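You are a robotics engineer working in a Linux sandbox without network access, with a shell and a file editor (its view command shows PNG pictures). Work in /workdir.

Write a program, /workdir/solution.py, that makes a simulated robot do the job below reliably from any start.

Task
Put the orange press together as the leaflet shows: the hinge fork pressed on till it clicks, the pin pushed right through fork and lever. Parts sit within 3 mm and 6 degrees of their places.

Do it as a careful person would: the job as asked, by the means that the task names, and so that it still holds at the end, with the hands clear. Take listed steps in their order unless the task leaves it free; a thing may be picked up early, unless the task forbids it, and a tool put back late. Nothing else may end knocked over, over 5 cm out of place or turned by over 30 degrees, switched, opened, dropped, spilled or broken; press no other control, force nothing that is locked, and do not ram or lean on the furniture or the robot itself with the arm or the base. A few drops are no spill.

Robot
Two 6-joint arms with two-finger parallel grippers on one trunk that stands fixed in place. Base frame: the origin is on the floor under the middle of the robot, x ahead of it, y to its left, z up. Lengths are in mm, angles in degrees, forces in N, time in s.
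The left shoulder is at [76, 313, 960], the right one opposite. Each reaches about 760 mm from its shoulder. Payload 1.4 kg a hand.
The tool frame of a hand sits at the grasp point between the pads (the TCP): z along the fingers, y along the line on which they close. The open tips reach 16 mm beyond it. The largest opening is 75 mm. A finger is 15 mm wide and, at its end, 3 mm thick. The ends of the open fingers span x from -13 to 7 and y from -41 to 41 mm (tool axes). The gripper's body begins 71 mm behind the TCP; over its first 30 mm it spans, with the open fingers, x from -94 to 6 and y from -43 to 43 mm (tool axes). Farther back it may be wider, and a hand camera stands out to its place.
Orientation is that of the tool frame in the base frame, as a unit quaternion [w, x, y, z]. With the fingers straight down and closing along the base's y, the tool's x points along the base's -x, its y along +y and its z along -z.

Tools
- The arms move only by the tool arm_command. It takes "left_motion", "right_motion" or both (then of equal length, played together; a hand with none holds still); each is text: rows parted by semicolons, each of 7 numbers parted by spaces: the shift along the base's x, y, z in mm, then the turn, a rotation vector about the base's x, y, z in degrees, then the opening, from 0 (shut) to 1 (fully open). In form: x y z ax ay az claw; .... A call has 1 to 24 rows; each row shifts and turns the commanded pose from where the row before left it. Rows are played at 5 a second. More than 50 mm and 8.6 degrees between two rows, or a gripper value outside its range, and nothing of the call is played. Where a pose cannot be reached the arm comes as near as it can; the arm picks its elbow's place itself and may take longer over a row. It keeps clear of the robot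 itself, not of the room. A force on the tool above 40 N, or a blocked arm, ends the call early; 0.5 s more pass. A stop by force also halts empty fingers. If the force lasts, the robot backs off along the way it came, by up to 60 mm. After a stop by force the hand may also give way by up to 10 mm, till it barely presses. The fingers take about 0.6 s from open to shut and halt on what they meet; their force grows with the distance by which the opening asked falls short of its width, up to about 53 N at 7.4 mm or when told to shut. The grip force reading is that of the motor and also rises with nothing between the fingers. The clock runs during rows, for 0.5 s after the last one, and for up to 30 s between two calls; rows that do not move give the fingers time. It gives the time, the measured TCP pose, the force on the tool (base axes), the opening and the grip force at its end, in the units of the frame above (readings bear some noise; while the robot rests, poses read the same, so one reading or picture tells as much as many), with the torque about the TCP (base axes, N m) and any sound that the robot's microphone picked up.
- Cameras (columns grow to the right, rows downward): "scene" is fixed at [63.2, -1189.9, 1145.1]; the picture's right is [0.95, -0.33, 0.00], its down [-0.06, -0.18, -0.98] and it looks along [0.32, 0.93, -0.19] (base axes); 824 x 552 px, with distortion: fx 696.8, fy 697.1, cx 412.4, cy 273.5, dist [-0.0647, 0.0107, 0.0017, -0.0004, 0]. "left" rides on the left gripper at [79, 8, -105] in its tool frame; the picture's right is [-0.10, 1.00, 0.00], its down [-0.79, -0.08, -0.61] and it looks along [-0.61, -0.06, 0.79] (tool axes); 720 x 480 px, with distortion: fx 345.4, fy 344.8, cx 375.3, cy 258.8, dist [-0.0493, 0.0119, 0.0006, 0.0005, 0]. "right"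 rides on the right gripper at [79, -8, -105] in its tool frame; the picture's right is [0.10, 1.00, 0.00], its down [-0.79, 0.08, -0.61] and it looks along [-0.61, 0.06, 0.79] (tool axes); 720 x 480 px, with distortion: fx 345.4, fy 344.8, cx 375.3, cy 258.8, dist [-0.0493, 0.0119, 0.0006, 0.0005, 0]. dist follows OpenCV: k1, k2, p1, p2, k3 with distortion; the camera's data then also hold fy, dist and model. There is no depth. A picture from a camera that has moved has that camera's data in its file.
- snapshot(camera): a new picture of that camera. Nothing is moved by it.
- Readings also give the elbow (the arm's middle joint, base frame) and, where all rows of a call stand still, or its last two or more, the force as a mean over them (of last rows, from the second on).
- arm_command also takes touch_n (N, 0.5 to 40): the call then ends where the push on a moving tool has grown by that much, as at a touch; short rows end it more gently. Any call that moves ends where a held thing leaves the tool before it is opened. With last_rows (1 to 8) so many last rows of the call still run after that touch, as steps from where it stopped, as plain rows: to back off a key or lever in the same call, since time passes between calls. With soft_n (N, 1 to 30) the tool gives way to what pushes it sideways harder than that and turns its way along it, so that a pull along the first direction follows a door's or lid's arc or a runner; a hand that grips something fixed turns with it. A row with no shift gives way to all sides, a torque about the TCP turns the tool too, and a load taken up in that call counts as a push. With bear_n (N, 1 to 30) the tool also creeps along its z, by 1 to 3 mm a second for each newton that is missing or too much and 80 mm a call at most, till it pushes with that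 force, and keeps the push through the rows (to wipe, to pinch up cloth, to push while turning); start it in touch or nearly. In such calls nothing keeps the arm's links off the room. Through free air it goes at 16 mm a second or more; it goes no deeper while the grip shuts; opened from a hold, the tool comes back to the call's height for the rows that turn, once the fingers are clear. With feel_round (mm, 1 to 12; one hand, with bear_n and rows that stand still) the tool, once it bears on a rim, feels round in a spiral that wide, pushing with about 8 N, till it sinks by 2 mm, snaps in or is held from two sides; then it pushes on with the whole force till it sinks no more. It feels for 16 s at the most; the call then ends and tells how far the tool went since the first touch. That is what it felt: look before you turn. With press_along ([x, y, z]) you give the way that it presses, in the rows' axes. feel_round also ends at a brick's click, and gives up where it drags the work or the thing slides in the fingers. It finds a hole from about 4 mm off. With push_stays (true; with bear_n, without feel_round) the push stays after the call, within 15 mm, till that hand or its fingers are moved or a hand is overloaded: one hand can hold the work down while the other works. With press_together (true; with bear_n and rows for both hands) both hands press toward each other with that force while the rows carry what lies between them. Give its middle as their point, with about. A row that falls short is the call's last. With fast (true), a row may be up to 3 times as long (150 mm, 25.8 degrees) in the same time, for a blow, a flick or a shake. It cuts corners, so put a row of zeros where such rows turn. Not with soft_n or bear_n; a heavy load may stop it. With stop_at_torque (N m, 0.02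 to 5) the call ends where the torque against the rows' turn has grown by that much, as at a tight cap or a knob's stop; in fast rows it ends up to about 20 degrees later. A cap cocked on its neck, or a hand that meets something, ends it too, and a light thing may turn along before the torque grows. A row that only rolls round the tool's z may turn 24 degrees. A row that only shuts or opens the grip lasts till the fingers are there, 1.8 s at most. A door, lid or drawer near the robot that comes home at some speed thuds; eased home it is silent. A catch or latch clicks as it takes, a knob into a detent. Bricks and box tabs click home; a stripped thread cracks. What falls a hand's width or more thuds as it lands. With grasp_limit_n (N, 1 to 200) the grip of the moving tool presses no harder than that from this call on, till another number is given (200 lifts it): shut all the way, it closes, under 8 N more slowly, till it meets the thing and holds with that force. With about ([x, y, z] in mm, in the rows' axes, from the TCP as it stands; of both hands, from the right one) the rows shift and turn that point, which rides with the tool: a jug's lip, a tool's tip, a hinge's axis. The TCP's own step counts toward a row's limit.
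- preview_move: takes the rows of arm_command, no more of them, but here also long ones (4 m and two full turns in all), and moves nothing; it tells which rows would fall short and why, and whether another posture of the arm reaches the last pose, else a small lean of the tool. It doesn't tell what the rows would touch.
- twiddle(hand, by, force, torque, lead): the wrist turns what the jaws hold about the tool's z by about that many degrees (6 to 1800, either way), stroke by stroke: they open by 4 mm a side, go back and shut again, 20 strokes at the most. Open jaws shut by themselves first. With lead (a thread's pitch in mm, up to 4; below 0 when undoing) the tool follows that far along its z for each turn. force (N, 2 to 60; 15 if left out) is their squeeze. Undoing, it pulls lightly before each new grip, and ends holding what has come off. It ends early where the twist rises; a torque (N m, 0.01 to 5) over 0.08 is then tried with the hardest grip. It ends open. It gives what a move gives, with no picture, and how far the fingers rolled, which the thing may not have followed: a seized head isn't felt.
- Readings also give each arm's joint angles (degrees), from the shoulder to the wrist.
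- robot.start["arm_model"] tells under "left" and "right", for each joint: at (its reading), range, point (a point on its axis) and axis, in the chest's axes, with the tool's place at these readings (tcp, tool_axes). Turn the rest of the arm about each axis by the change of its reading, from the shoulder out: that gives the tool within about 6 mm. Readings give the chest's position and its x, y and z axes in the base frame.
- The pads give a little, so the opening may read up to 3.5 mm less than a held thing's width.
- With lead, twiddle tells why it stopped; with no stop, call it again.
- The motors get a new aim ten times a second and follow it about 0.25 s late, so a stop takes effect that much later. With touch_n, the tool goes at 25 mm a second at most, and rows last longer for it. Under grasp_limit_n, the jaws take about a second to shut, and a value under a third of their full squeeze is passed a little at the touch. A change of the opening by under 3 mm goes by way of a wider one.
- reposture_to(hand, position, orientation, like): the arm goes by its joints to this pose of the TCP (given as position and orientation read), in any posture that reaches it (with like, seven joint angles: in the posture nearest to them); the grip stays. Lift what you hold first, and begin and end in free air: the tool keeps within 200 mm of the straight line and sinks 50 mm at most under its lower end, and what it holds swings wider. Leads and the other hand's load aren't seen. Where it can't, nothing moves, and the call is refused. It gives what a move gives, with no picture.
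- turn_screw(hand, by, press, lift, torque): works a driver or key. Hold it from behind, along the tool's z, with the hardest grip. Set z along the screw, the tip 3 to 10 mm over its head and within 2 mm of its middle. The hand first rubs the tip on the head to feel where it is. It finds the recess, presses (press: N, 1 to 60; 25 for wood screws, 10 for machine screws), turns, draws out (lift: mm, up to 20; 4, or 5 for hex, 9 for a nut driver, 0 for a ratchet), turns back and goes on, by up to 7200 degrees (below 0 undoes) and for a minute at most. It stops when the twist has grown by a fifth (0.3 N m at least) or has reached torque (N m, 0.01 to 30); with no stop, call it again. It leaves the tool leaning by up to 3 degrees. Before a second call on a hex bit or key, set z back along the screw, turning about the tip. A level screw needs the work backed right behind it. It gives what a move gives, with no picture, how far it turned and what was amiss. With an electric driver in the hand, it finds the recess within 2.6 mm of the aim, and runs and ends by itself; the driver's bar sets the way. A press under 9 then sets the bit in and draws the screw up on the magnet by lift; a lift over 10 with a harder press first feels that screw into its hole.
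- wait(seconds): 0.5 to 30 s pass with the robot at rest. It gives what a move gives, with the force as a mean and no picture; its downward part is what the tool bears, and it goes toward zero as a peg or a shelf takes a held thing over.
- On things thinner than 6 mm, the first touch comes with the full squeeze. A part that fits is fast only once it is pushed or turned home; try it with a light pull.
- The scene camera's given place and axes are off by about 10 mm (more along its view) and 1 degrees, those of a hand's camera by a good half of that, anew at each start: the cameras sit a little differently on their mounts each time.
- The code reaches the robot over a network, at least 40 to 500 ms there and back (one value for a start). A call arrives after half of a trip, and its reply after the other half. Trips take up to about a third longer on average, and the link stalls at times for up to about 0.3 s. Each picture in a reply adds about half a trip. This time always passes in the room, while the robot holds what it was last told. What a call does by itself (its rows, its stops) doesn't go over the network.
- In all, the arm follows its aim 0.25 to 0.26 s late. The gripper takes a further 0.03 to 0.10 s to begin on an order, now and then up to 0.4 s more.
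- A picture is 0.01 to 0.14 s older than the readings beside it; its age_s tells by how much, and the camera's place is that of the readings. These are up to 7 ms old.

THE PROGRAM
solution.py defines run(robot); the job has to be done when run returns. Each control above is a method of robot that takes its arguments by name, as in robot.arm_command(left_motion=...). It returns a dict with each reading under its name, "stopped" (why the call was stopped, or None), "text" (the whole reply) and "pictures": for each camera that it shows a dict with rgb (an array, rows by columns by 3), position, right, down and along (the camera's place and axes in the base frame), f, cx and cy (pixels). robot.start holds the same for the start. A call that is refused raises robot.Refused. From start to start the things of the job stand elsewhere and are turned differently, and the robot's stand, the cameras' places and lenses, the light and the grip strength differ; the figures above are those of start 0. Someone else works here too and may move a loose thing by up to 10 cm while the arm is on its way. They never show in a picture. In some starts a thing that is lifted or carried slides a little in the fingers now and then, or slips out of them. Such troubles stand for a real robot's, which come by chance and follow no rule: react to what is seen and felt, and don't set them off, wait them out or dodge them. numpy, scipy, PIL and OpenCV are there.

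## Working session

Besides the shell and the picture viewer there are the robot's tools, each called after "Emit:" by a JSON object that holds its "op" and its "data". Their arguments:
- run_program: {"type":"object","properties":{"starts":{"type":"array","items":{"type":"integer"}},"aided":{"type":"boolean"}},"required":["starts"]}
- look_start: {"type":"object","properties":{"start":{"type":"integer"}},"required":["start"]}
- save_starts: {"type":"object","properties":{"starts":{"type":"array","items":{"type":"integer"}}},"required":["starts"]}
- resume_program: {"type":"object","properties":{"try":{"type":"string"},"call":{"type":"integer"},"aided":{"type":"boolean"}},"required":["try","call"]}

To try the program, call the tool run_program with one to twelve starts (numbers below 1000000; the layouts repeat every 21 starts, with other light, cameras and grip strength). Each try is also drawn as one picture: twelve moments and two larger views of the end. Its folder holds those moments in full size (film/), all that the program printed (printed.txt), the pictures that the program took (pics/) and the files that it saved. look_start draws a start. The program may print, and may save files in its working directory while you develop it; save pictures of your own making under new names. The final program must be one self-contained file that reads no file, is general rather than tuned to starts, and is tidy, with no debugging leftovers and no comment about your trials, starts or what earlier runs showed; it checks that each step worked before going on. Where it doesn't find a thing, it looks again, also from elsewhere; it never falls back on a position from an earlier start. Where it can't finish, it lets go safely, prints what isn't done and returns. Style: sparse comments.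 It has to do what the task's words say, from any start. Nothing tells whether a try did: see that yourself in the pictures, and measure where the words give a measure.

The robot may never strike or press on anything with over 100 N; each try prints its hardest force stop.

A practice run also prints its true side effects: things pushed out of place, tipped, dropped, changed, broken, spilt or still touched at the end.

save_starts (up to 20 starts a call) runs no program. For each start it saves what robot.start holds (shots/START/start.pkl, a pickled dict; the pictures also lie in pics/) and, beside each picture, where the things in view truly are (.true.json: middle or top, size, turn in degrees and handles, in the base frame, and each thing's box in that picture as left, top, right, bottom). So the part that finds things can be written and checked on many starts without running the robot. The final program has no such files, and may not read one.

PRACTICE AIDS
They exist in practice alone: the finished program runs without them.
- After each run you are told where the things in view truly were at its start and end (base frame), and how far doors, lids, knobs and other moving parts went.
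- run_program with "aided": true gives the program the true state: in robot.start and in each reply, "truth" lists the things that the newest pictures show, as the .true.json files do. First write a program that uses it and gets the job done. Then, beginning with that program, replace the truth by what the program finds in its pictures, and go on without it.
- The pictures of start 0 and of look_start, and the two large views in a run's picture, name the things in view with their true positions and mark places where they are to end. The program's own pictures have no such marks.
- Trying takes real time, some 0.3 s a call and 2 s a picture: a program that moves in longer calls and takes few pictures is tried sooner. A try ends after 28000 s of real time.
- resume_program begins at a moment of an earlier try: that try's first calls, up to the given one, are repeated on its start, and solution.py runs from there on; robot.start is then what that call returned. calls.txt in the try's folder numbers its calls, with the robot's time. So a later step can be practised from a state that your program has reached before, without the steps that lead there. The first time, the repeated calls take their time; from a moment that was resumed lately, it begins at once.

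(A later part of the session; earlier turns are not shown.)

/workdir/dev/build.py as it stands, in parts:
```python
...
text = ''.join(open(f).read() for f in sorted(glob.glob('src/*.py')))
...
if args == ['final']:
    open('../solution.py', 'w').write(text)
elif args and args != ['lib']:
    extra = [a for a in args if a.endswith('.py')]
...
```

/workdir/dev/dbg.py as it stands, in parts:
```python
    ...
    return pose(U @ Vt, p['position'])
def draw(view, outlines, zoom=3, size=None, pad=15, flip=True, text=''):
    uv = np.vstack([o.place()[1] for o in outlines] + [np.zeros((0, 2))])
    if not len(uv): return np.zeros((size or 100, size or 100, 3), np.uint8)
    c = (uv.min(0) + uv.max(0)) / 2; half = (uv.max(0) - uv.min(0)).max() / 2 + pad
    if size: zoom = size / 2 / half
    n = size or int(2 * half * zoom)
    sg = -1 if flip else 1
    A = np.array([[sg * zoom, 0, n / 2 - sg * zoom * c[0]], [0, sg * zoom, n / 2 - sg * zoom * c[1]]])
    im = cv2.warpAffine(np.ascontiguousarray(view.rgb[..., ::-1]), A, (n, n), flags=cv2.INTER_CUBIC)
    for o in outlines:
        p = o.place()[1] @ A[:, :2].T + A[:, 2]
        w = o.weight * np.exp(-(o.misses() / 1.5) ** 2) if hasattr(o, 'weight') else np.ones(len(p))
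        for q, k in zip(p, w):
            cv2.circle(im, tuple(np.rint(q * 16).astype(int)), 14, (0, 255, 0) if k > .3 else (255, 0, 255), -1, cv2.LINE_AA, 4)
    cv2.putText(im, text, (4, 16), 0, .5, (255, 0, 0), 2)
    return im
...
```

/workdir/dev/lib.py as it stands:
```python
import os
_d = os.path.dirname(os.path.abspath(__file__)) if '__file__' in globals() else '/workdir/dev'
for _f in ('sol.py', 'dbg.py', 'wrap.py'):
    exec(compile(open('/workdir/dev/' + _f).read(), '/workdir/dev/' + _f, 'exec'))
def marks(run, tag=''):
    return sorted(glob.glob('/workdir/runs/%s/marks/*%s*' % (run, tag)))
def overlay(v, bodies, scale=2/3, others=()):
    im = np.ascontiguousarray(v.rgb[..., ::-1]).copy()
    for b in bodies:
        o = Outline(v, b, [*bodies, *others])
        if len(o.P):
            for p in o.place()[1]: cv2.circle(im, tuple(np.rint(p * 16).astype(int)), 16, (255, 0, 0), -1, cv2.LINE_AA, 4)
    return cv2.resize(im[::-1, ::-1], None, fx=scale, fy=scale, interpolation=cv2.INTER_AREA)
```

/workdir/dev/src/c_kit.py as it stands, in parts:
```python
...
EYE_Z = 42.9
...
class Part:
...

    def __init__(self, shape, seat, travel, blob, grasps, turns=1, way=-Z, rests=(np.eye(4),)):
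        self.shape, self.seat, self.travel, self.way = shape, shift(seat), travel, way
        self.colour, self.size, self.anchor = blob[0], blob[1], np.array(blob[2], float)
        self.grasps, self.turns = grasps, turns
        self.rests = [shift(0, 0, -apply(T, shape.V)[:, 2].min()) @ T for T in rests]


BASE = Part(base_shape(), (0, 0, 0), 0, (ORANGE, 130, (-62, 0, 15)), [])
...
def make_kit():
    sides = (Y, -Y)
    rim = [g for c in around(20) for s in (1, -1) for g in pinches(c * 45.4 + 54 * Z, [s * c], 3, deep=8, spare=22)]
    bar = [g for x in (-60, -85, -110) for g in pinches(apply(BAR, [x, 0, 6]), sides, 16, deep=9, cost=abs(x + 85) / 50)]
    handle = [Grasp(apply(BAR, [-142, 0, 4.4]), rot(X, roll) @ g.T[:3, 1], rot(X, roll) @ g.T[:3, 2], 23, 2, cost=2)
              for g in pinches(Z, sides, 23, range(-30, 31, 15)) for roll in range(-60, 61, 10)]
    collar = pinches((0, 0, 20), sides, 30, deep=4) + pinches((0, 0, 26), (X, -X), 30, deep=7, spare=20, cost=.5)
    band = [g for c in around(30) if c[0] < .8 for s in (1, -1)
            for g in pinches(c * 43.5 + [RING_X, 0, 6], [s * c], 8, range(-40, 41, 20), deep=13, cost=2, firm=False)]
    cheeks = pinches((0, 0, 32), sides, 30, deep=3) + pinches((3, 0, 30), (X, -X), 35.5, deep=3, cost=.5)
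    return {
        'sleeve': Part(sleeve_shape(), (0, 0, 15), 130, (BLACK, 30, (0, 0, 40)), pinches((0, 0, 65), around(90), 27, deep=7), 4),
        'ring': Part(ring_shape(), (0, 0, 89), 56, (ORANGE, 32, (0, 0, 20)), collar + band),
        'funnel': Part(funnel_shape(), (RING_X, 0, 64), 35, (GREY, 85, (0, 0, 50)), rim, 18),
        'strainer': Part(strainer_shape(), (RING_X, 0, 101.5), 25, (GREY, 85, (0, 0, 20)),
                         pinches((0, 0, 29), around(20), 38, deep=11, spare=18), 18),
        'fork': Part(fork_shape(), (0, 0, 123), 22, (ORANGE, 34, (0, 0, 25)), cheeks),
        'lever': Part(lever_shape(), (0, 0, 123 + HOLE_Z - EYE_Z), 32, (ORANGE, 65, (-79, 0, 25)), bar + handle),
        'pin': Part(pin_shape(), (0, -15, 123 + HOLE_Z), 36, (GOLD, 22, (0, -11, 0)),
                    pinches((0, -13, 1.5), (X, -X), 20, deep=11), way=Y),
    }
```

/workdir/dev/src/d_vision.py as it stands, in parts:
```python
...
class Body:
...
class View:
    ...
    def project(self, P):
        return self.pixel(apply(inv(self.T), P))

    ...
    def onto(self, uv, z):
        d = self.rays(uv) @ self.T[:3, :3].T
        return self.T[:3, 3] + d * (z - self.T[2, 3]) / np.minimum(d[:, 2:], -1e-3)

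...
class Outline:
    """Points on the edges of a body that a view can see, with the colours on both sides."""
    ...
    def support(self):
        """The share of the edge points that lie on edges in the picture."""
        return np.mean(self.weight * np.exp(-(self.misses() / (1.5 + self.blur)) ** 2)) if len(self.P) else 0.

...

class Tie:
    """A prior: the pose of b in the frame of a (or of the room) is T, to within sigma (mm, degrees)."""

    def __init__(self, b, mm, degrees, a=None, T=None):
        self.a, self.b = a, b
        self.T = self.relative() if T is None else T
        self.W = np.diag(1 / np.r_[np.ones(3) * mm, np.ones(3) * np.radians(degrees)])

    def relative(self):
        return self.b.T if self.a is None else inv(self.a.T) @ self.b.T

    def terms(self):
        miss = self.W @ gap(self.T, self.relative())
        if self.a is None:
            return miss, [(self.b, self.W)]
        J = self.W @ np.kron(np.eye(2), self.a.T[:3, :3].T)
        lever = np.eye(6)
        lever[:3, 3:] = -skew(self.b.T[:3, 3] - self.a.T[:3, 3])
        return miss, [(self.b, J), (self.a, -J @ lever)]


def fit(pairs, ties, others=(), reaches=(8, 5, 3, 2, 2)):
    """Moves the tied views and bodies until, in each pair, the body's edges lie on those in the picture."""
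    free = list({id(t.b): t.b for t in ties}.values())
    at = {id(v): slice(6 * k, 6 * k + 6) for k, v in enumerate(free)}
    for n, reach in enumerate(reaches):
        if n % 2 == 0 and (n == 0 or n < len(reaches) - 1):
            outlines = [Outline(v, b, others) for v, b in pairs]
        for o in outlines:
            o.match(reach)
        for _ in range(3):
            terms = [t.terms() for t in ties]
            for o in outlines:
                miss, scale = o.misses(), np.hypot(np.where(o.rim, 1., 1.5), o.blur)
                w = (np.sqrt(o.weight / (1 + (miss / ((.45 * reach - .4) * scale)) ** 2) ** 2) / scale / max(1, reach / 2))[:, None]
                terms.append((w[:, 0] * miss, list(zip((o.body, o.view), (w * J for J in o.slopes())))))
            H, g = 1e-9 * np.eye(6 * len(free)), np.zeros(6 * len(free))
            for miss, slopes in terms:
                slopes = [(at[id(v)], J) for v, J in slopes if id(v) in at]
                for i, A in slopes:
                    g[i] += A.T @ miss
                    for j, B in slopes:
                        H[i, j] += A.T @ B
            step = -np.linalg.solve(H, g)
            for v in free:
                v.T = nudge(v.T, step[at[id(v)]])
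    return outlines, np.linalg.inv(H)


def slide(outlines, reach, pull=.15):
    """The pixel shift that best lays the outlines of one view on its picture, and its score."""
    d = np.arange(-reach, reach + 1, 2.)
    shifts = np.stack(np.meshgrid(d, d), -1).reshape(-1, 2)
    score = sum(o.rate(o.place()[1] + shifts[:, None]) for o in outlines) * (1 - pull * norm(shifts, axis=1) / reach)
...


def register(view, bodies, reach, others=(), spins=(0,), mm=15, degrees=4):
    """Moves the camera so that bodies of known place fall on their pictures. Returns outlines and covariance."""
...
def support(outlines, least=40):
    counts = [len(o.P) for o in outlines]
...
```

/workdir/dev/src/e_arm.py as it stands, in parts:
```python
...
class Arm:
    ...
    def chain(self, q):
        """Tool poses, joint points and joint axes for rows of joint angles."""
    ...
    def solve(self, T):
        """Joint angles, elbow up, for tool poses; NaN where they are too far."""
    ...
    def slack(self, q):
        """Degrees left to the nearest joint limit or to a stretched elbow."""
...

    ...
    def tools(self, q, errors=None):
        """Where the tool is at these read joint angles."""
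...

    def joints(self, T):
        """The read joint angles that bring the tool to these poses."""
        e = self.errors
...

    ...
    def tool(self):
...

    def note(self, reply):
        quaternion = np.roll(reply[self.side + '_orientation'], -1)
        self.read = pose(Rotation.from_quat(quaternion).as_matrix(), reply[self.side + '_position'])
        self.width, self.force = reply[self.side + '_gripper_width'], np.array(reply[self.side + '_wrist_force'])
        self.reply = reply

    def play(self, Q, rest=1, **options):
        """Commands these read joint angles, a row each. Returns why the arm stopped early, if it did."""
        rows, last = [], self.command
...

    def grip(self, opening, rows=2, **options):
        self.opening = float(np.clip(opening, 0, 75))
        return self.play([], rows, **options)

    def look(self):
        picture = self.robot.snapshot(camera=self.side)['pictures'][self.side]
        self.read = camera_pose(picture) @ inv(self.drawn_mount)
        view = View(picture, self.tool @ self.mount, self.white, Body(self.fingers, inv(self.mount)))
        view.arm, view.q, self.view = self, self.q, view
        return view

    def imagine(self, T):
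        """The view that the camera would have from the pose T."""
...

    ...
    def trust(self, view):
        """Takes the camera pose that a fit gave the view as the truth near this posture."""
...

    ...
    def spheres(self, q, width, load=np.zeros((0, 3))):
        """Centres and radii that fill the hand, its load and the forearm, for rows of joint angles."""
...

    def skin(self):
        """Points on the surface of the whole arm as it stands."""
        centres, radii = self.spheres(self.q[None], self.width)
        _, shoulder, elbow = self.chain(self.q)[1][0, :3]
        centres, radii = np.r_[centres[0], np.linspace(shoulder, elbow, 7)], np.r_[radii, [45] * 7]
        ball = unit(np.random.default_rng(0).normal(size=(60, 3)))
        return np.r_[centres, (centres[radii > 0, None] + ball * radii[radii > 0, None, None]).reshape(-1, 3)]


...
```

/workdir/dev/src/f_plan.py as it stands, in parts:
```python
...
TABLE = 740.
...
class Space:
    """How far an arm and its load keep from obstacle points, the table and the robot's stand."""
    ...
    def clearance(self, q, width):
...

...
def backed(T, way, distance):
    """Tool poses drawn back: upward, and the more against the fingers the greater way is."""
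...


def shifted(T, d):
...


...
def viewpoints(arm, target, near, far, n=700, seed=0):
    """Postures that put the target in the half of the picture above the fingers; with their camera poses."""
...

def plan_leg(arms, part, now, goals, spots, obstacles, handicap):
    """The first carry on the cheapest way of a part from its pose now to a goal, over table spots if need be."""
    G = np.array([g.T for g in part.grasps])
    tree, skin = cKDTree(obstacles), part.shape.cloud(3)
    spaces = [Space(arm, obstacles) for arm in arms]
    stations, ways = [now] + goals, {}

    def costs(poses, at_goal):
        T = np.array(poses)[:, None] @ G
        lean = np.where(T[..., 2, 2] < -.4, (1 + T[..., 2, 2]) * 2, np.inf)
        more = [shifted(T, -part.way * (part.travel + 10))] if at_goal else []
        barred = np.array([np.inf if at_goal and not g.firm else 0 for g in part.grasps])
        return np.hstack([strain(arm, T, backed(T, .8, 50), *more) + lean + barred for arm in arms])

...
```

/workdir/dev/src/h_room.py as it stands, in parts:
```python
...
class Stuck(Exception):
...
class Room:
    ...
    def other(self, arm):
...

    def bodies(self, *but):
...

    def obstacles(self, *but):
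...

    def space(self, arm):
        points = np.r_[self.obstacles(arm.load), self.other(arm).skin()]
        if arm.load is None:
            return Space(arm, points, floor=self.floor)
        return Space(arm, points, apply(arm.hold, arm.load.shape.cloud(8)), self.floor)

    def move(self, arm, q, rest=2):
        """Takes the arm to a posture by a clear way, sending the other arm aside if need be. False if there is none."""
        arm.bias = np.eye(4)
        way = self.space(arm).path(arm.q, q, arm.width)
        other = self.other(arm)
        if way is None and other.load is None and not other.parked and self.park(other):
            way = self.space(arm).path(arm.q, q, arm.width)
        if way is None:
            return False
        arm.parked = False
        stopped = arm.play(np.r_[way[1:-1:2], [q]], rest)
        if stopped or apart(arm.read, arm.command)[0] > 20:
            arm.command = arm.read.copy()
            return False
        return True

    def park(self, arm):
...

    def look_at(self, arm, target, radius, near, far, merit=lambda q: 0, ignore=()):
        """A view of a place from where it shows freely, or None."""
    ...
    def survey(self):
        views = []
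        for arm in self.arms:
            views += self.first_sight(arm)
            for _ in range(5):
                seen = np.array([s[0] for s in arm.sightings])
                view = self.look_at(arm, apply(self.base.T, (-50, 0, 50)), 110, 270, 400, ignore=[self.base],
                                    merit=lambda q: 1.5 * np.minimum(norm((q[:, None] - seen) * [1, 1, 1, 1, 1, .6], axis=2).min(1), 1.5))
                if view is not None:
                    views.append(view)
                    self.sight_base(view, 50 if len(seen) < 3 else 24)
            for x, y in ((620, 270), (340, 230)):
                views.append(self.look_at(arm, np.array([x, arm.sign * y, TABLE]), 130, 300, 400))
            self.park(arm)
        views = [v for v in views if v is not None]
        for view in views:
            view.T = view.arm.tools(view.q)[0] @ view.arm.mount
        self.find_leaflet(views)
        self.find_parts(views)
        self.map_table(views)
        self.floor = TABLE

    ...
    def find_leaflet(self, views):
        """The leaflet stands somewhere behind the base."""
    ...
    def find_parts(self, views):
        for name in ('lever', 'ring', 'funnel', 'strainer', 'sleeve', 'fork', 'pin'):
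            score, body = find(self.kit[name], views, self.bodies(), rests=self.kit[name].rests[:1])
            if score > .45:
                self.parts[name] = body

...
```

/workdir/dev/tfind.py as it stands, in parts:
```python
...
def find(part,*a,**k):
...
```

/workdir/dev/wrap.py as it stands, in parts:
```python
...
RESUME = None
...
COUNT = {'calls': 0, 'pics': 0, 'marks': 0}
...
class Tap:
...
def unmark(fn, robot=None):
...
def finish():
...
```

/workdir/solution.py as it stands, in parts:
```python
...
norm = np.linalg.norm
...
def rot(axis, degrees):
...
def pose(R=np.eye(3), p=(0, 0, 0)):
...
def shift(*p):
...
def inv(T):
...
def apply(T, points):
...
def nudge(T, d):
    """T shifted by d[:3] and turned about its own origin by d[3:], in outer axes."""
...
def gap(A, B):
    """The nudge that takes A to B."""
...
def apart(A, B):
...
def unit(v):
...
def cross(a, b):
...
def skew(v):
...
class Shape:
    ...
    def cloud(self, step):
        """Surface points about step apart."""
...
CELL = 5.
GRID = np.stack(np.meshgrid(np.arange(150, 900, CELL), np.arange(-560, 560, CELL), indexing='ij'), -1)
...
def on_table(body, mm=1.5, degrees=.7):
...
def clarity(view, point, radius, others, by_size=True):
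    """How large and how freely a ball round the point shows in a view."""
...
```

View /tmp/a.png

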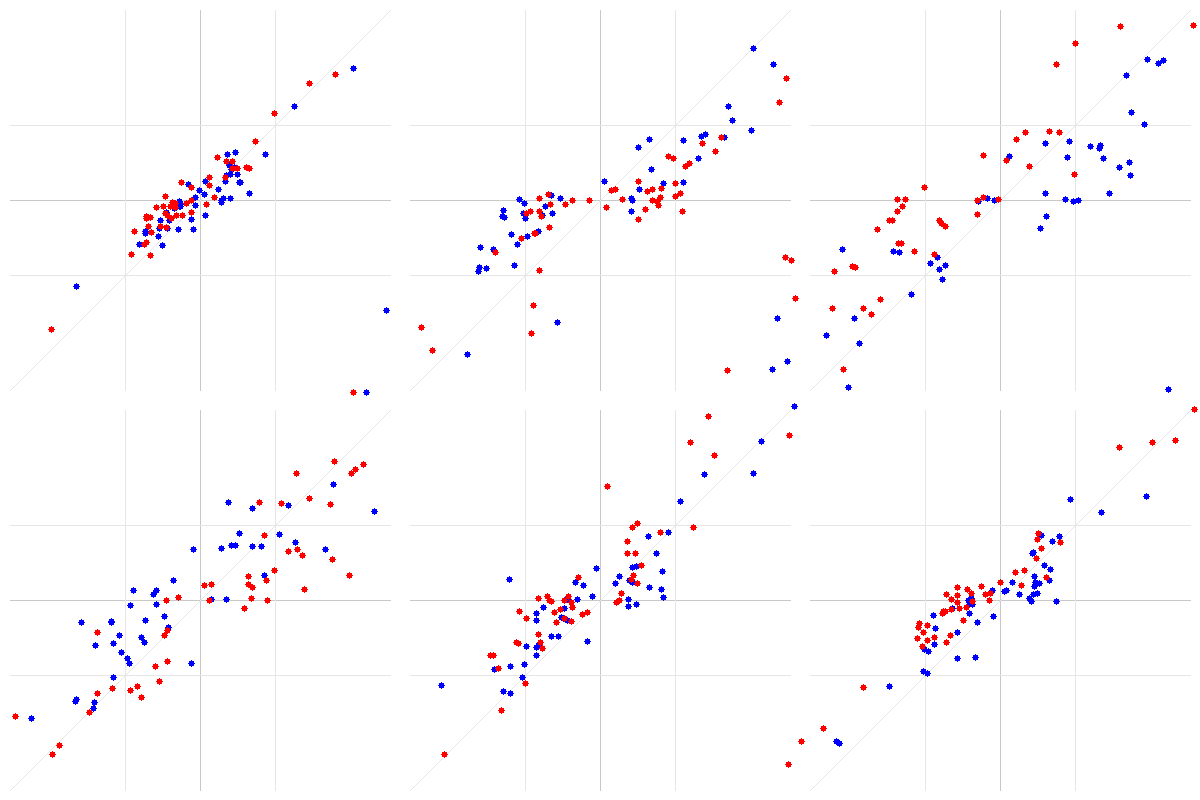

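```bash
cd /workdir/dev; python - <<'EOF'
p='/workdir/dev/build.py'
s=open(p).read()
s=s.replace("open('../solution.py', 'w').write(text)\nelif","text = ''.join(l for l in text.splitlines(True) if not l.rstrip().endswith('# dev'))\n    open('../solution.py', 'w').write(text)\nelif")
open(p,'w').write(s)
p='/workdir/dev/src/d_vision.py'
s=open(p).read()
a=s.index("class Tie:"); b=s.index("def fit(")
s=s[:a]+'''class Tie:
    """A prior: the frame `at` of b lies at T in the frame `on` of a (or in the room), to within mm and degrees."""

    def __init__(self, b, mm, degrees, a=None, T=None, at=np.eye(4), on=np.eye(4)):
        self.a, self.b, self.at, self.on = a or Body(None, np.eye(4)), b, at, on
        self.T = inv(self.a.T @ on) @ b.T @ at if T is None else T
        self.W = np.diag(1 / np.r_[np.ones(3) * mm, np.ones(3) * np.radians(degrees)])

    def terms(self):
        A, B = self.a.T @ self.on, self.b.T @ self.at
        slopes = []
        for sign, owner in ((1, self.b), (-1, self.a)):
            lever = np.eye(6)
            lever[:3, 3:] = -skew(B[:3, 3] - owner.T[:3, 3])
            slopes.append((owner, sign * self.W @ np.kron(np.eye(2), A[:3, :3].T) @ lever))
        return self.W @ gap(self.T, inv(A) @ B), slopes


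'''+s[b:]
open(p,'w').write(s)
p='/workdir/dev/src/e_arm.py'
s=open(p).read()
s=s.replace('''    def skin(self):
        """Points on the surface of the whole arm as it stands."""
        centres, radii = self.spheres(self.q[None], self.width)
        _, shoulder, elbow = self.chain(self.q)[1][0, :3]''','''    def skin(self, q):
        """Points on the surface of the whole arm."""
        centres, radii = self.spheres(q[None], self.width)
        _, shoulder, elbow = self.chain(q)[1][0, :3]''')
s=s.replace('''    def grip(self,''','''    def steer(self, T, step=12., rest=1, **options):
        """Commands a straight line to the tool pose T."""
        start = self.tools(self.solve(self.command))[0]
        n = int(max(apart(start, T)[0] / step, apart(start, T)[1] / 4)) + 1
        Q = self.joints(np.array([nudge(start, gap(start, T) * (k + 1) / n) for k in range(n)]))
        return 'out of reach' if self.slack(Q).min() < -3 else self.play(Q, rest, **options)

    def settle(self, T, within=1., tries=3, loose=None):
        """Brings the tool to T by the readings; a miss along loose counts less. Returns the miss."""
        def miss():
            d = gap(self.tool, T)
            return norm(d[:3] - (0 if loose is None else .7 * loose * (d[:3] @ loose))) + .3 * np.degrees(norm(d[3:]))

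        if apart(self.tool, T)[0] > 4:
            self.steer(T)
        for _ in range(tries):
            error = self.joints(T)[0] - self.q
            if miss() < within or not np.abs(error).max() < .1:
                break
            self.play([self.solve(self.command)[0] + .8 * error])
        return miss()

    def grip(self,''')
s=s.replace("        self.reply = reply\n","        self.reply = reply\n        if self.load is not None:\n            self.load.T = self.tool @ self.hold\n")
s=s.replace('''        view.arm, view.q, self.view = self, self.q, view
''','''        view.arm, view.q, self.view = self, self.q, view
        if self.load is not None:
            self.load.T = self.tool @ self.hold
''')
open(p,'w').write(s)
p='/workdir/dev/src/h_room.py'
s=open(p).read()
s=s.replace("self.other(arm).skin()","self.other(arm).skin(self.other(arm).q)")
open(p,'w').write(s)
p='/workdir/dev/src/f_plan.py'
s=open(p).read()
s=s.replace("def plan_leg(arms, part, now, goals, spots, obstacles, handicap):","def plan_leg(arms, part, now, goals, axis, spots, obstacles, handicap):").replace("-part.way *","-axis *")
open(p,'w').write(s)
EOF
cat > src/i_job.py <<'EOF'


# ---------------------------------------------------------------- the job

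HOVER = 10.


class Job(Room):
    def __init__(self, robot):
        super().__init__(robot)
        self.seated, self.failures = [], []

    # Where things are and where they belong

    def built(self):
        return [self.base] + [self.parts[name] for name in self.seated]

    def axis(self, name):
        return self.base.T[:3, :3] @ self.kit[name].way

    def goals(self, name):
        part = self.kit[name]
        T = self.base.T @ part.seat
        below = {'funnel': 'ring', 'strainer': 'funnel', 'lever': 'fork', 'pin': 'fork'}.get(name)
        if below:
            carrier = self.parts[below].T
            if below == 'funnel':
                carrier = pose(T[:3, :3], carrier[:3, 3] + 55 * (carrier[:3, 2] - Z))
            T = carrier @ inv(self.kit[below].seat) @ part.seat
        return [T @ pose(rot(Z, 360 * k / part.turns)) for k in range(part.turns)]

    def spots(self, name):
        """Poses on bare wood where a part may be set down for a new grasp."""
        part, margin = self.kit[name], cv2.distanceTransform(self.bare.astype(np.uint8), cv2.DIST_L2, 3) * CELL
        places = GRID[::10, ::10][(margin[::10, ::10] > 35)]
        places = places[(places[:, 0] > 230) & (places[:, 0] < 620) & (np.abs(places[:, 1]) < 380)]
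        taken = cKDTree(self.obstacles(self.parts[name])[:, :2])
        places = places[taken.query(places)[0] > 45]
        poses = [pose(rot(Z, yaw), (*p, TABLE)) @ shift(-apply(rest, part.anchor) * [1, 1, 0]) @ rest
                 for p in places for rest in part.rests[:1] for yaw in range(0, 360 // part.turns, 30)]
        cells = [np.rint((apply(T, part.shape.cloud(25))[:, :2] - GRID[0, 0]) / CELL).astype(int) for T in poses]
        return [T for T, c in zip(poses, cells) if margin[tuple(np.clip(c, 0, np.array(margin.shape) - 1).T)].min() > 10]

    def respot(self, name, view):
        """Refits a loose part in a new view, searching round its last place if it is not there."""
        part, body = self.kit[name], self.parts[name]
        others, fresh = self.bodies(body), Body(body.shape, body.T)
        middle = apply(body.T, body.shape.middle)
        pixels, _ = slide([Outline(view, fresh, others, step=5, most=120)], 24)
        fresh.T = shifted(fresh.T, view.onto(view.project(middle) + pixels, middle[2])[0] - middle)
        outlines, _ = fit([(view, fresh)], [on_table(fresh, 2, .8)], others, (9, 6, 4, 3, 2, 2))
        score = support(outlines)
        log('respot', name, '%.2f' % score, gap(body.T, fresh.T) * DEG); shot('respot', outlines)  # dev
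        if score < .66:
            score, fresh = max((score, fresh), find(part, [view], others, middle, 160), key=lambda t: t[0])
            log('  search', '%.2f' % score, gap(body.T, fresh.T) * DEG)  # dev
        if score > .5:
            body.T = fresh.T
            return True

    def seek(self, name):
        """Looks for a part from above, near its last place first and then all over the bench."""
        part, last = self.kit[name], self.parts.pop(name, None)
        places = [(x, y, TABLE) for x in (380, 600) for y in (-250, 0, 250)]
        if last is not None:
            middle = apply(last.T, last.shape.middle) * [1, 1, 0] + TABLE * Z
            places = [middle, middle] + sorted(places, key=lambda p: norm(p - middle))
        self.floor, views = TABLE + 85, []
        for place in np.array(places):
            for arm in sorted(self.arms, key=lambda a: -a.sign * place[1]):
                view = self.look_at(arm, place, 130, 280, 400)
                if view is not None:
                    views = views[-2:] + [view]
                    score, body = find(part, views, self.bodies())
                    log('seek', name, '%.2f' % score)  # dev
                    if score > .55:
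                        self.parts[name], self.floor = body, TABLE
                        return
                    break
        self.floor = TABLE
        raise Stuck(f'the {name} was not found')

    # Taking and setting down

    def take(self, name, leg):
        """Picks a part up. False if it was not where the plan had it, or not gripped."""
        arm, grasp, body = leg.arm, leg.grasp, self.parts[name]
        planned = body.T
        arm.opening = grasp.open
        if not self.move(arm, arm.joints(backed(planned @ grasp.T, leg.way_in, 55))[0]):
            self.failures.append((arm, grasp))
            return False
        for height in (0, 0, 0, None):
            if not self.respot(name, arm.look()):
                arm.steer(backed(planned @ grasp.T, leg.way_in, 55))
                self.seek(name)
                return False
            if self.kit[name].turns > 4:
                body.T = pose(planned[:3, :3], body.T[:3, 3])
            wanted = body.T @ grasp.T
            if apart(planned @ grasp.T, wanted)[0] > 18 or apart(planned, body.T)[1] > 10:
                arm.steer(backed(planned @ grasp.T, leg.way_in, 55))
                return False
            miss = gap(np.eye(4), inv(wanted) @ arm.tool)
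            log('take miss', miss * DEG)  # dev
            if height is None or norm(miss / [2.5, 1.5, 2, .05, .08, .05]) < 1.2:
                break
            if norm(miss[:3]) > 25:
                arm.steer(backed(wanted, leg.way_in, 30), rest=0)
            arm.settle(wanted)
        hold = inv(arm.tool) @ body.T
        arm.grip(0, 4)
        log('gripped', arm.width, arm.reply[arm.side + '_grip_force'])  # dev
        if abs(arm.width + 1.5 - grasp.width) > 4.5 or arm.width < .4:
            arm.grip(grasp.open, 3)
            arm.steer(backed(wanted, leg.way_in, 55))
            self.failures.append((arm, grasp))
            return False
        d = gap(np.eye(4), hold @ grasp.T) * [1, 0, 1, 0, 1, 0]
        arm.load, arm.hold, arm.pinch = body, nudge(np.eye(4), d) @ inv(grasp.T), arm.width
        arm.steer(backed(wanted, leg.way_in, 55), 8)
        return self.feel(name, arm.look())

    def feel(self, name, view):
        """Finds how a part sits in the hand. If it is gone, looks for it and returns False."""
        arm, body = view.arm, self.parts[name]
        score = 0
        if arm.width > arm.pinch - 5 and arm.width > .3 * arm.pinch:
            for turns in ([0], np.arange(-40, 41, 5)):
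                trials = []
                for turn in turns:
                    body.T = arm.tool @ pose(rot(Y, turn)) @ arm.hold
                    pixels, rating = slide([Outline(view, body, step=5, most=120)], 10 if len(turns) == 1 else 24)
                    C = apply(inv(view.T), arm.tool[:3, 3])
                    trials.append((rating, shifted(body.T, view.T[:3, :2] @ (pixels / view.f * C[2]))))
                body.T = max(trials, key=lambda t: t[0])[1]
                outlines, _ = fit([(view, body)], [self.in_hand(view, 1 if len(turns) == 1 else 3)], (), (9, 6, 4, 3, 2, 2))
                score = support(outlines)
                log('feel', name, '%.2f' % score, gap(np.eye(4), inv(arm.tool) @ body.T @ inv(arm.hold)) * DEG); shot('feel', outlines)  # dev
                if score > .55:
                    break
        if score > .4:
            arm.hold = inv(arm.tool) @ body.T
            return True
        log('lost', name, arm.width)  # dev
        arm.load = None
        arm.grip(75, 3)
        self.seek(name)
        return False

    def in_hand(self, view, slop=1.):
        arm = view.arm
        return Tie(arm.load, np.array([2.5, .7, 2.5]) * slop, np.array([2, 5, 2]) * slop, view, np.eye(4), inv(arm.hold), inv(arm.mount))

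    def let_go(self, arm, width, way):
        """Eases the arm, opens the fingers and draws them away."""
        arm.steer(arm.tool)
        arm.load = None
        arm.grip(width, 3)
        arm.steer(backed(arm.tool, way, 55), 8)

    def set_down(self, name, leg):
        arm, body = leg.arm, self.parts[name]
        if not self.move(arm, arm.joints(backed(leg.target @ inv(arm.hold), leg.way_out, 40))[0]):
            raise Stuck(f'no way to carry the {name}')
        if not self.feel(name, arm.look()):
            return
        wanted = leg.target @ inv(arm.hold)
        arm.settle(shifted(wanted, 5 * Z), 1.5, 2)
        arm.steer(shifted(wanted, -4 * Z), 2.5)
        log('set down', gap(wanted, arm.tool) * DEG)  # dev
        self.let_go(arm, leg.grasp.open, leg.way_out)
        body.T = leg.target
        if not self.respot(name, arm.look()):
            self.seek(name)

    # Fitting

    def post_observer(self, name, arm, goal, leg):
        """Puts the free hand's camera where it sees the joint across the holding hand's line of sight."""
        eye, part, axis = self.other(arm), self.kit[name], self.axis(name)
        focus = apply(goal, part.mouth) - axis * part.travel
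        blind = focus - (arm.tool @ arm.mount)[:3, 3]
        blind = unit(blind - Z * blind[2])
        q, cameras = viewpoints(eye, focus - 15 * Z, 170, 330, 2500, self.rng.integers(1 << 30))
        ray = focus - cameras[:, :3, 3]
        score = 2 * norm(cross(unit(ray), blind), axis=1) - 2 * np.abs(unit(ray)[:, 2] + .4) - norm(ray, axis=1) / 250 - .1 * norm(q - eye.q, axis=1)
        seat = goal @ inv(arm.hold)
        swept = [arm.skin(k) for k in arm.joints(np.array([arm.tool, seat, backed(seat, leg.way_out, 55)])) if np.isfinite(k).all()]
        space = Space(eye, np.vstack([self.obstacles(), *swept]), floor=TABLE + 40)
        hand = [Body(arm.fingers, arm.tool)]
        picks = [k for k in np.argsort(-score)[:150] if space.clearance(q[k:k + 1], eye.width)[0] > 25][:20]
        for k in sorted(picks, key=lambda k: -score[k] - 2 * clarity(eye.imagine(cameras[k]), focus, 40, hand, False))[:4]:
            if self.move(eye, q[k]):
                return eye

    def measure(self, arm, eye, reach=8):
        """Fits the held part and the press in fresh views of both hands. Returns the part's support."""
        body, built = arm.load, self.built()
        views = [a.look() for a in (arm, eye) if a is not None]
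        poses, hand = [v.T for v in views], Body(arm.fingers, arm.tool)
        others = self.bodies() + [hand]
        for view in views[::-1]:
            if reach > 8 and sum(len(Outline(view, b, others).P) for b in built) > 60:
                register(view, built, reach, others, mm=2.5, degrees=.7)
            hand.T = views[0].T @ inv(arm.mount)
            body.T = hand.T @ arm.hold
        ties = [Tie(v, 2, .5, T=T) for v, T in zip(views, poses)] + [self.in_hand(views[0], .6)]
        ties += [Tie(b, .6, .6) for b in built[1:]]
        outlines, spread = fit([(v, b) for v in views for b in built + [body]], ties, others, (8, 5, 3, 2, 2))
        for view in views:
            view.arm.trust(view)
        arm.hold = inv(arm.tool) @ body.T
        log('measure', ' '.join('%.2f/%d' % (o.support(), len(o.P)) for o in outlines), *[gap(T, v.T) * DEG for v, T in zip(views, poses)]); shot('measure', outlines, body)  # dev
        return support([o for o in outlines if o.body is body])

    def offset(self, name, goal):
        """How far a part is short of its seat, and how far its leading end is to the side."""
        part, axis = self.kit[name], self.axis(name)
        d = apply(goal, part.mouth) - apply(self.parts[name].T, part.mouth)
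        return d @ axis, d - axis * (d @ axis)

    def fit_on(self, name, leg):
        arm, part, axis = leg.arm, self.kit[name], self.axis(name)
        turn = np.argmin([apart(T, leg.target)[1] for T in self.goals(name)])

        def goal():
            return self.goals(name)[turn]

        def short(distance):
            return shifted(goal(), -axis * distance) @ inv(arm.hold)

        if not (self.move(arm, arm.joints(short(part.travel + HOVER))[0])):
            raise Stuck(f'no way to carry the {name}')
        if not self.feel(name, arm.look()):
            return
        eye = self.post_observer(name, arm, goal(), leg)
        mark('hover_' + name, (self, leg, eye))  # dev
        self.measure(arm, eye, 20)
        for attempt in range(4):
            for _ in range(3):
                miss = arm.settle(short(part.travel + 3), .7, 6, axis)
                self.measure(arm, eye)
                along, aside = self.offset(name, goal())
                log('poised %.1f' % miss, '%.1f' % (along - part.travel), aside, gap(self.parts[name].T, goal())[3:] * 57.3)  # dev
                if norm(aside) < .8:
                    break
            arm.steer(nudge(arm.tools(arm.solve(arm.command))[0], np.r_[axis * 11, 0, 0, 0]), 2)
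            log('entered by reading', self.offset(name, goal()), arm.force)  # dev
            self.measure(arm, eye)
            along, aside = self.offset(name, goal())
            log('entered', '%.1f' % (along - part.travel), aside)  # dev
            if along < part.travel - 3.5:
                break
        else:
            raise Stuck(f'the {name} would not go on')
        for more in (5, 12, 20, 30):
            stopped = arm.steer(short(-more), 6)
            log('home by reading', more, stopped, self.offset(name, goal()), arm.force, arm.reply['text'][-200:] if 'ound' in arm.reply['text'] else '')  # dev
            self.measure(arm, eye, 12)
            along, aside = self.offset(name, goal())
            log('home', '%.1f' % along, aside)  # dev
            if along < 2:
                break
        self.let_go(arm, leg.grasp.width + 14, leg.way_out)
        self.seated.append(name)

    def mount(self, name):
        part = self.kit[name]
        for _ in range(12):
            mark('plan_' + name, self)  # dev
            if name not in self.parts:
                self.seek(name)
            body = self.parts[name]
            leg = plan_leg(self.arms, part, body.T, self.goals(name), self.axis(name), self.spots(name), self.obstacles(body),
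                           lambda arm: np.array([3. * self.failures.count((arm, g)) for g in part.grasps]))
            if leg is None:
                raise Stuck(f'the {name} cannot be reached')
            log('leg', name, leg.arm.side, 'hops', leg.hops, 'cost %.1f' % leg.cost, 'grasp', leg.grasp.T[:3, 1], leg.grasp.T[:3, 2], leg.way_in, leg.way_out)  # dev
            self.park(self.other(leg.arm))
            if self.take(name, leg):
                self.fit_on(name, leg) if leg.final else self.set_down(name, leg)
            if name in self.seated:
                return
        raise Stuck(f'the {name} could not be fitted')

    def work(self):
        if self.base is None:  # dev
            self.survey()  # dev
        for name in self.kit:
            if name not in self.seated:
                self.mount(name)
        for arm in self.arms:
            self.park(arm)
EOF
python - <<'EOF'
p='/workdir/dev/src/c_kit.py'
s=open(p).read()
s=s.replace("turns=1, way=-Z, rests=(np.eye(4),)):","turns=1, way=-Z, mouth=(0, 0, 0), rests=(np.eye(4),)):").replace("self.grasps, self.turns = grasps, turns","self.grasps, self.turns, self.mouth = grasps, turns, np.array(mouth, float)")
s=s.replace("rim, 18),","rim, 18, mouth=(0, 0, 22)),").replace("bar + handle),","bar + handle, mouth=(0, 0, EYE_Z - 12)),").replace("way=Y),","way=Y, mouth=(0, 36, 0)),")
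open(p,'w').write(s)
p='/workdir/dev/src/h_room.py'
s=open(p).read()
s=s.replace("        self.find_leaflet(views)\n","        mark('survey', (self, views))  # dev\n        self.find_leaflet(views)\n")
s=s.replace("            if score > .45:\n","            log('found', name, '%.2f' % score, body and apply(body.T, body.shape.middle))  # dev\n            if score > .5:\n")
s=s.replace("        if way is None:\n            return False\n","        if way is None:\n            log('no way', arm.side, np.degrees(q))  # dev\n            return False\n")
s=s.replace("            arm.command = arm.read.copy()\n","            log('move fell short', arm.side, stopped, apart(arm.read, arm.command))  # dev\n            arm.command = arm.read.copy()\n")
open(p,'w').write(s)
EOF
cat >> wrap.py <<'EOF'
DEG = np.array([1, 1, 1, 57.3, 57.3, 57.3])
LIVE = False
np.set_printoptions(precision=1, suppress=True, linewidth=200, legacy='1.25')
def shot(tag, outlines, focus=None):
    if not LIVE: return
    os.makedirs('shots', exist_ok=True)
    ims = []
    for v in {id(o.view): o.view for o in outlines}.values():
        mine = [o for o in outlines if o.view is v]
        ims.append(draw(v, mine, size=400, pad=20 if focus is None else 45, text='%d %s' % (COUNT['calls'], tag), focus=focus))
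    cv2.imwrite('shots/%03d_%s.jpg' % (COUNT['calls'], tag), np.hstack(ims))
_mark, _log = mark, log
def mark(tag, obj):
    if LIVE: _mark(tag, obj)
def log(*a):
    _log(*a) if LIVE else print(*a)
def dev_run(robot):
    global LIVE
    LIVE = True
    cv2.setNumThreads(1)
    robot = Tap(robot); t = time.process_time()
    if RESUME:
        job = unmark(RESUME, robot)
        COUNT['calls'] = int(RESUME.split('_c')[-1][:-4])
        job.kit = make_kit()
        for n, b in job.parts.items(): b.shape = job.kit[n].shape
        job.base.shape = BASE.shape
    else:
        job = Job(robot)
    try:
        job.work()
        print('done')
    except Stuck as e:
        print('STUCK', e)
    finally:
        print('cpu %.0f' % (time.process_time() - t), job.seated); mark('end', job); finish()
run = dev_run
EOF
python - <<'EOF'
p='/workdir/dev/dbg.py'
s=open(p).read()
s=s.replace("flip=True, text=''):\n    uv = np.vstack([o.place()[1] for o in outlines] + [np.zeros((0, 2))])","flip=True, text='', focus=None):\n    uv = np.vstack([o.place()[1] for o in outlines if focus is None or o.body is focus] + [np.zeros((0, 2))])")
open(p,'w').write(s)
EOF
python build.py dev
```

```text
1594 lines
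```

Emit:
{"op": "run_program", "data": {"starts": [1]}}

```text
start 1: the program ran to its end; ended at 174 s after 80 calls; force stops 0; side effects: none; picture: runs/011_start1/film.png
truly, at the start (base frame, mm): column sleeve middle [254.0, -203.0, 777.0], turned 14.0 degrees; ring bracket middle [468.0, -287.0, 757.0], turned -135.0 degrees; juice funnel middle [622.0, 306.0, 771.0], turned 6.0 degrees; cone strainer middle [316.0, 342.0, 765.0], turned -29.0 degrees; press lever middle [388.0, 176.0, 774.0], turned 162.0 degrees; hinge pin middle [279.0, -75.0, 749.0], turned 5.0 degrees; hinge fork middle [265.0, -349.0, 768.0], turned 167.0 degrees; orange press base middle [465.0, -48.0, 812.0], turned -90.0 degrees; orange press leaflet middle [699.0, 26.0, 873.0], turned -89.0 degrees; clay griddle middle [340.0, -530.0, 755.0], turned -70.0 degrees
truly, at the end (base frame, mm): column sleeve middle [465.0, -110.0, 793.0], turned -180.0 degrees; ring bracket middle [468.0, -287.0, 757.0], turned -135.0 degrees; juice funnel middle [622.0, 306.0, 771.0], turned 6.0 degrees; cone strainer middle [316.0, 342.0, 765.0], turned -29.0 degrees; press lever middle [388.0, 176.0, 774.0], turned 162.0 degrees; hinge pin middle [279.0, -75.0, 749.0], turned 5.0 degrees; hinge fork middle [265.0, -349.0, 768.0], turned 167.0 degrees; orange press base middle [465.0, -48.0, 812.0], turned -90.0 degrees; orange press leaflet middle [699.0, 26.0, 873.0], turned -89.0 degrees; pot frame middle [525.0, -510.0, 750.0], turned -90.0 degrees
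STUCK the ring could not be fitted
cpu 283 ['sleeve']
```

```bash
cd /workdir/runs/011_start1; cut -c1-260 log.txt; ls shots; cat > /workdir/dev/sh.py <<'EOF'
import sys,glob,cv2,numpy as np
run=sys.argv[1]; lo,hi=int(sys.argv[2]),int(sys.argv[3]); size=int(sys.argv[4]) if len(sys.argv)>4 else 350
tiles=[]
for f in sorted(glob.glob('/workdir/runs/%s/shots/*'%run)):
    if lo<=int(f.split('/')[-1].split('_')[0])<=hi:
        im=cv2.imread(f); tiles+=[cv2.resize(im[:,k:k+400],(size,size),interpolation=cv2.INTER_AREA) for k in range(0,im.shape[1],400)]
cols=min(1400//size,len(tiles))
while len(tiles)%cols: tiles.append(tiles[0]*0)
cv2.imwrite('/tmp/a.png',np.vstack([np.hstack(tiles[i:i+cols]) for i in range(0,len(tiles),cols)]))
EOF
python /workdir/dev/sh.py 011_start1 0 100
```

```text
[44 100s] found lever 0.80 [377.8 188.4 776.6]
[44 100s] found ring 0.95 [ 476.8 -274.8  759.6]
[44 100s] found funnel 0.83 [606.9 326.5 771.2]
[44 100s] found strainer 0.85 [302.2 352.1 765.3]
[44 100s] found sleeve 0.84 [ 261.5 -198.9  777.5]
[44 100s] found fork 0.87 [ 275.8 -344.8  768.4]
[44 100s] found pin 0.82 [281.8 -67.8 750.1]
[44 100s] leg sleeve right hops 1 cost 2.0 grasp [0. 1. 0.] [-0.5  0.  -0.9] 0.0 0.0
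[46 -1s] respot sleeve 0.92 [ 0.4  4.5  0.7  0.3  0.  -0.4]
[46 -1s] take miss [ 30.7   2.6 -44.8   0.3  -0.   -0. ]
[50 -1s] respot sleeve 0.88 [-0.2  0.1 -0.  -0.1  0.1 -0.2]
[50 -1s] take miss [ 0.1  1.2  0.4  0.1 -0.  -0.1]
[51 125s] gripped 26.3 50.9
[53 -1s] feel sleeve 0.78 [-0.2  0.1  0.4  0.3 -2.2  0.1]
[56 -1s] feel sleeve 0.75 [-0.6 -0.   2.2 -0.2  3.1 -0.1]
[60 -1s] measure 0.91/132 0.74/134 0.93/107 0.61/93 [-0.9  0.7  0.4 -0.1 -0.1 -0. ] [-0.3  0.6 -0.7  0.5  0.3 -0.1]
[65 -1s] measure 0.93/147 0.77/129 0.93/105 0.62/101 [ 1.7 -0.5  0.4 -0.2  0.1 -0.2] [ 0.4  1.   0.4 -0.1  0.   0. ]
[65 -1s] poised 0.3 2.6 [-1.9  1.9  0. ] [ 0.5 -0.2  0.4]
[69 -1s] measure 0.93/135 0.76/130 0.92/105 0.66/103 [-0.6 -0.5 -0.1  0.1 -0.1 -0. ] [ 0.1  0.  -0.  -0.   0.   0. ]
[69 -1s] poised 0.4 2.9 [-0.6  0.3  0. ] [-0.1 -0.  -0. ]
[70 155s] entered by reading (123.7510591184182, array([0.6, 0.1, 0. ])) [ 0.5 -0.2 -0.1]
[72 -1s] measure 0.94/137 0.72/115 0.93/100 0.68/108 [-0.1 -0.4  0.1  0.1 -0.1 -0. ] [-0.3 -0.3 -0.8 -0.   0.   0. ]
[72 -1s] entered -6.5 [-0.5 -0.9  0. ]
[73 160s] home by reading 5 None (0.9082002499002328, array([-1.2, -0.8,  0. ])) [ 1.3 -0.3  2.6] 
[75 -1s] measure 0.80/316 0.92/30 0.93/73 0.53/76 [-0.9 -0.3  0.6  0.1  0.1  0.1] [-0.1  0.2  0.6 -0.  -0.1 -0. ]
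[75 -1s] home 1.0 [-0.7 -0.8  0. ]
[78 165s] leg ring right hops 1 cost 1.6 grasp [-0. -1. -0.] [-0.3 -0.  -0.9] 0.0 0.0
[80 174s] no way right [ -6.2  26.4 109.9  33.1  73.6 -50.6]
[80 174s] leg ring right hops 1 cost 1.7 grasp [-0. -1. -0.] [-0.5 -0.  -0.9] 0.0 0.0
[80 174s] no way right [-10.2  22.7 117.   24.2  64.7 -52.3]
[80 174s] leg ring right hops 1 cost 2.2 grasp [-0. -1. -0.] [-0.6 -0.  -0.8] 0.0 0.0
[80 174s] no way right [-14.3  20.7 123.8  14.4  55.5 -53.3]
[80 174s] leg ring right hops 1 cost 2.6 grasp [-0. -1. -0.] [-0.2 -0.  -1. ] 0.0 0.0
[80 174s] no way right [ -2.9  31.4 101.1  43.2  81.5 -48.3]
[80 174s] leg ring right hops 1 cost 2.8 grasp [-1. -0. -0.] [-0.   0.3 -0.9] 0.0 0.0
[80 174s] no way right [ -2.5  24.5 110.1  32.5 102.3  39.7]
[80 174s] leg ring right hops 1 cost 3.1 grasp [-0. -1. -0.] [-0.8 -0.  -0.6] 0.0 0.0
[80 174s] no way right [-18.4  20.5 129.8   3.6  45.8 -53.1]
[80 174s] leg ring right hops 1 cost 3.2 grasp [-1. -0. -0.] [-0.   0.5 -0.9] 0.0 0.0
[80 174s] no way right [  0.9  20.  119.2  21.1 110.   40.8]
[80 174s] leg ring right hops 1 cost 3.3 grasp [-1. -0. -0.] [-0.   0.2 -1. ] 0.0 0.0
[80 174s] no way right [ -5.6  30.5 100.3  43.8  95.2  38. ]
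[80 174s] leg ring right hops 1 cost 3.5 grasp [-1. -0. -0.] [-0.   0.6 -0.8] 0.0 0.0
[80 174s] no way right [  4.6  17.2 127.5   8.9 118.3  40.9]
[80 174s] leg ring right hops 1 cost 4.1 grasp [0. 1. 0.] [-0.6  0.  -0.8] 0.0 0.0
[80 174s] no way right [-25.3  26.8 131.8   7.4  51.8 114.2]
[80 174s] leg ring right hops 1 cost 4.5 grasp [-1. -0. -0.] [-0.   0.8 -0.6] 0.0 0.0
[80 174s] no way right [  8.4  16.5 135.1  -5.  126.9  39.7]
[80 174s] leg ring right hops 1 cost 4.6 grasp [-0. -1. -0.] [-0.3 -0.  -0.9] 0.0 0.0
[80 174s] no way right [ -6.4  26.4 109.5  33.7  73.5 -50.6]
046_respot.jpg
050_respot.jpg
053_feel.jpg
056_feel.jpg
060_measure.jpg
065_measure.jpg
069_measure.jpg
072_measure.jpg
075_measure.jpg
```

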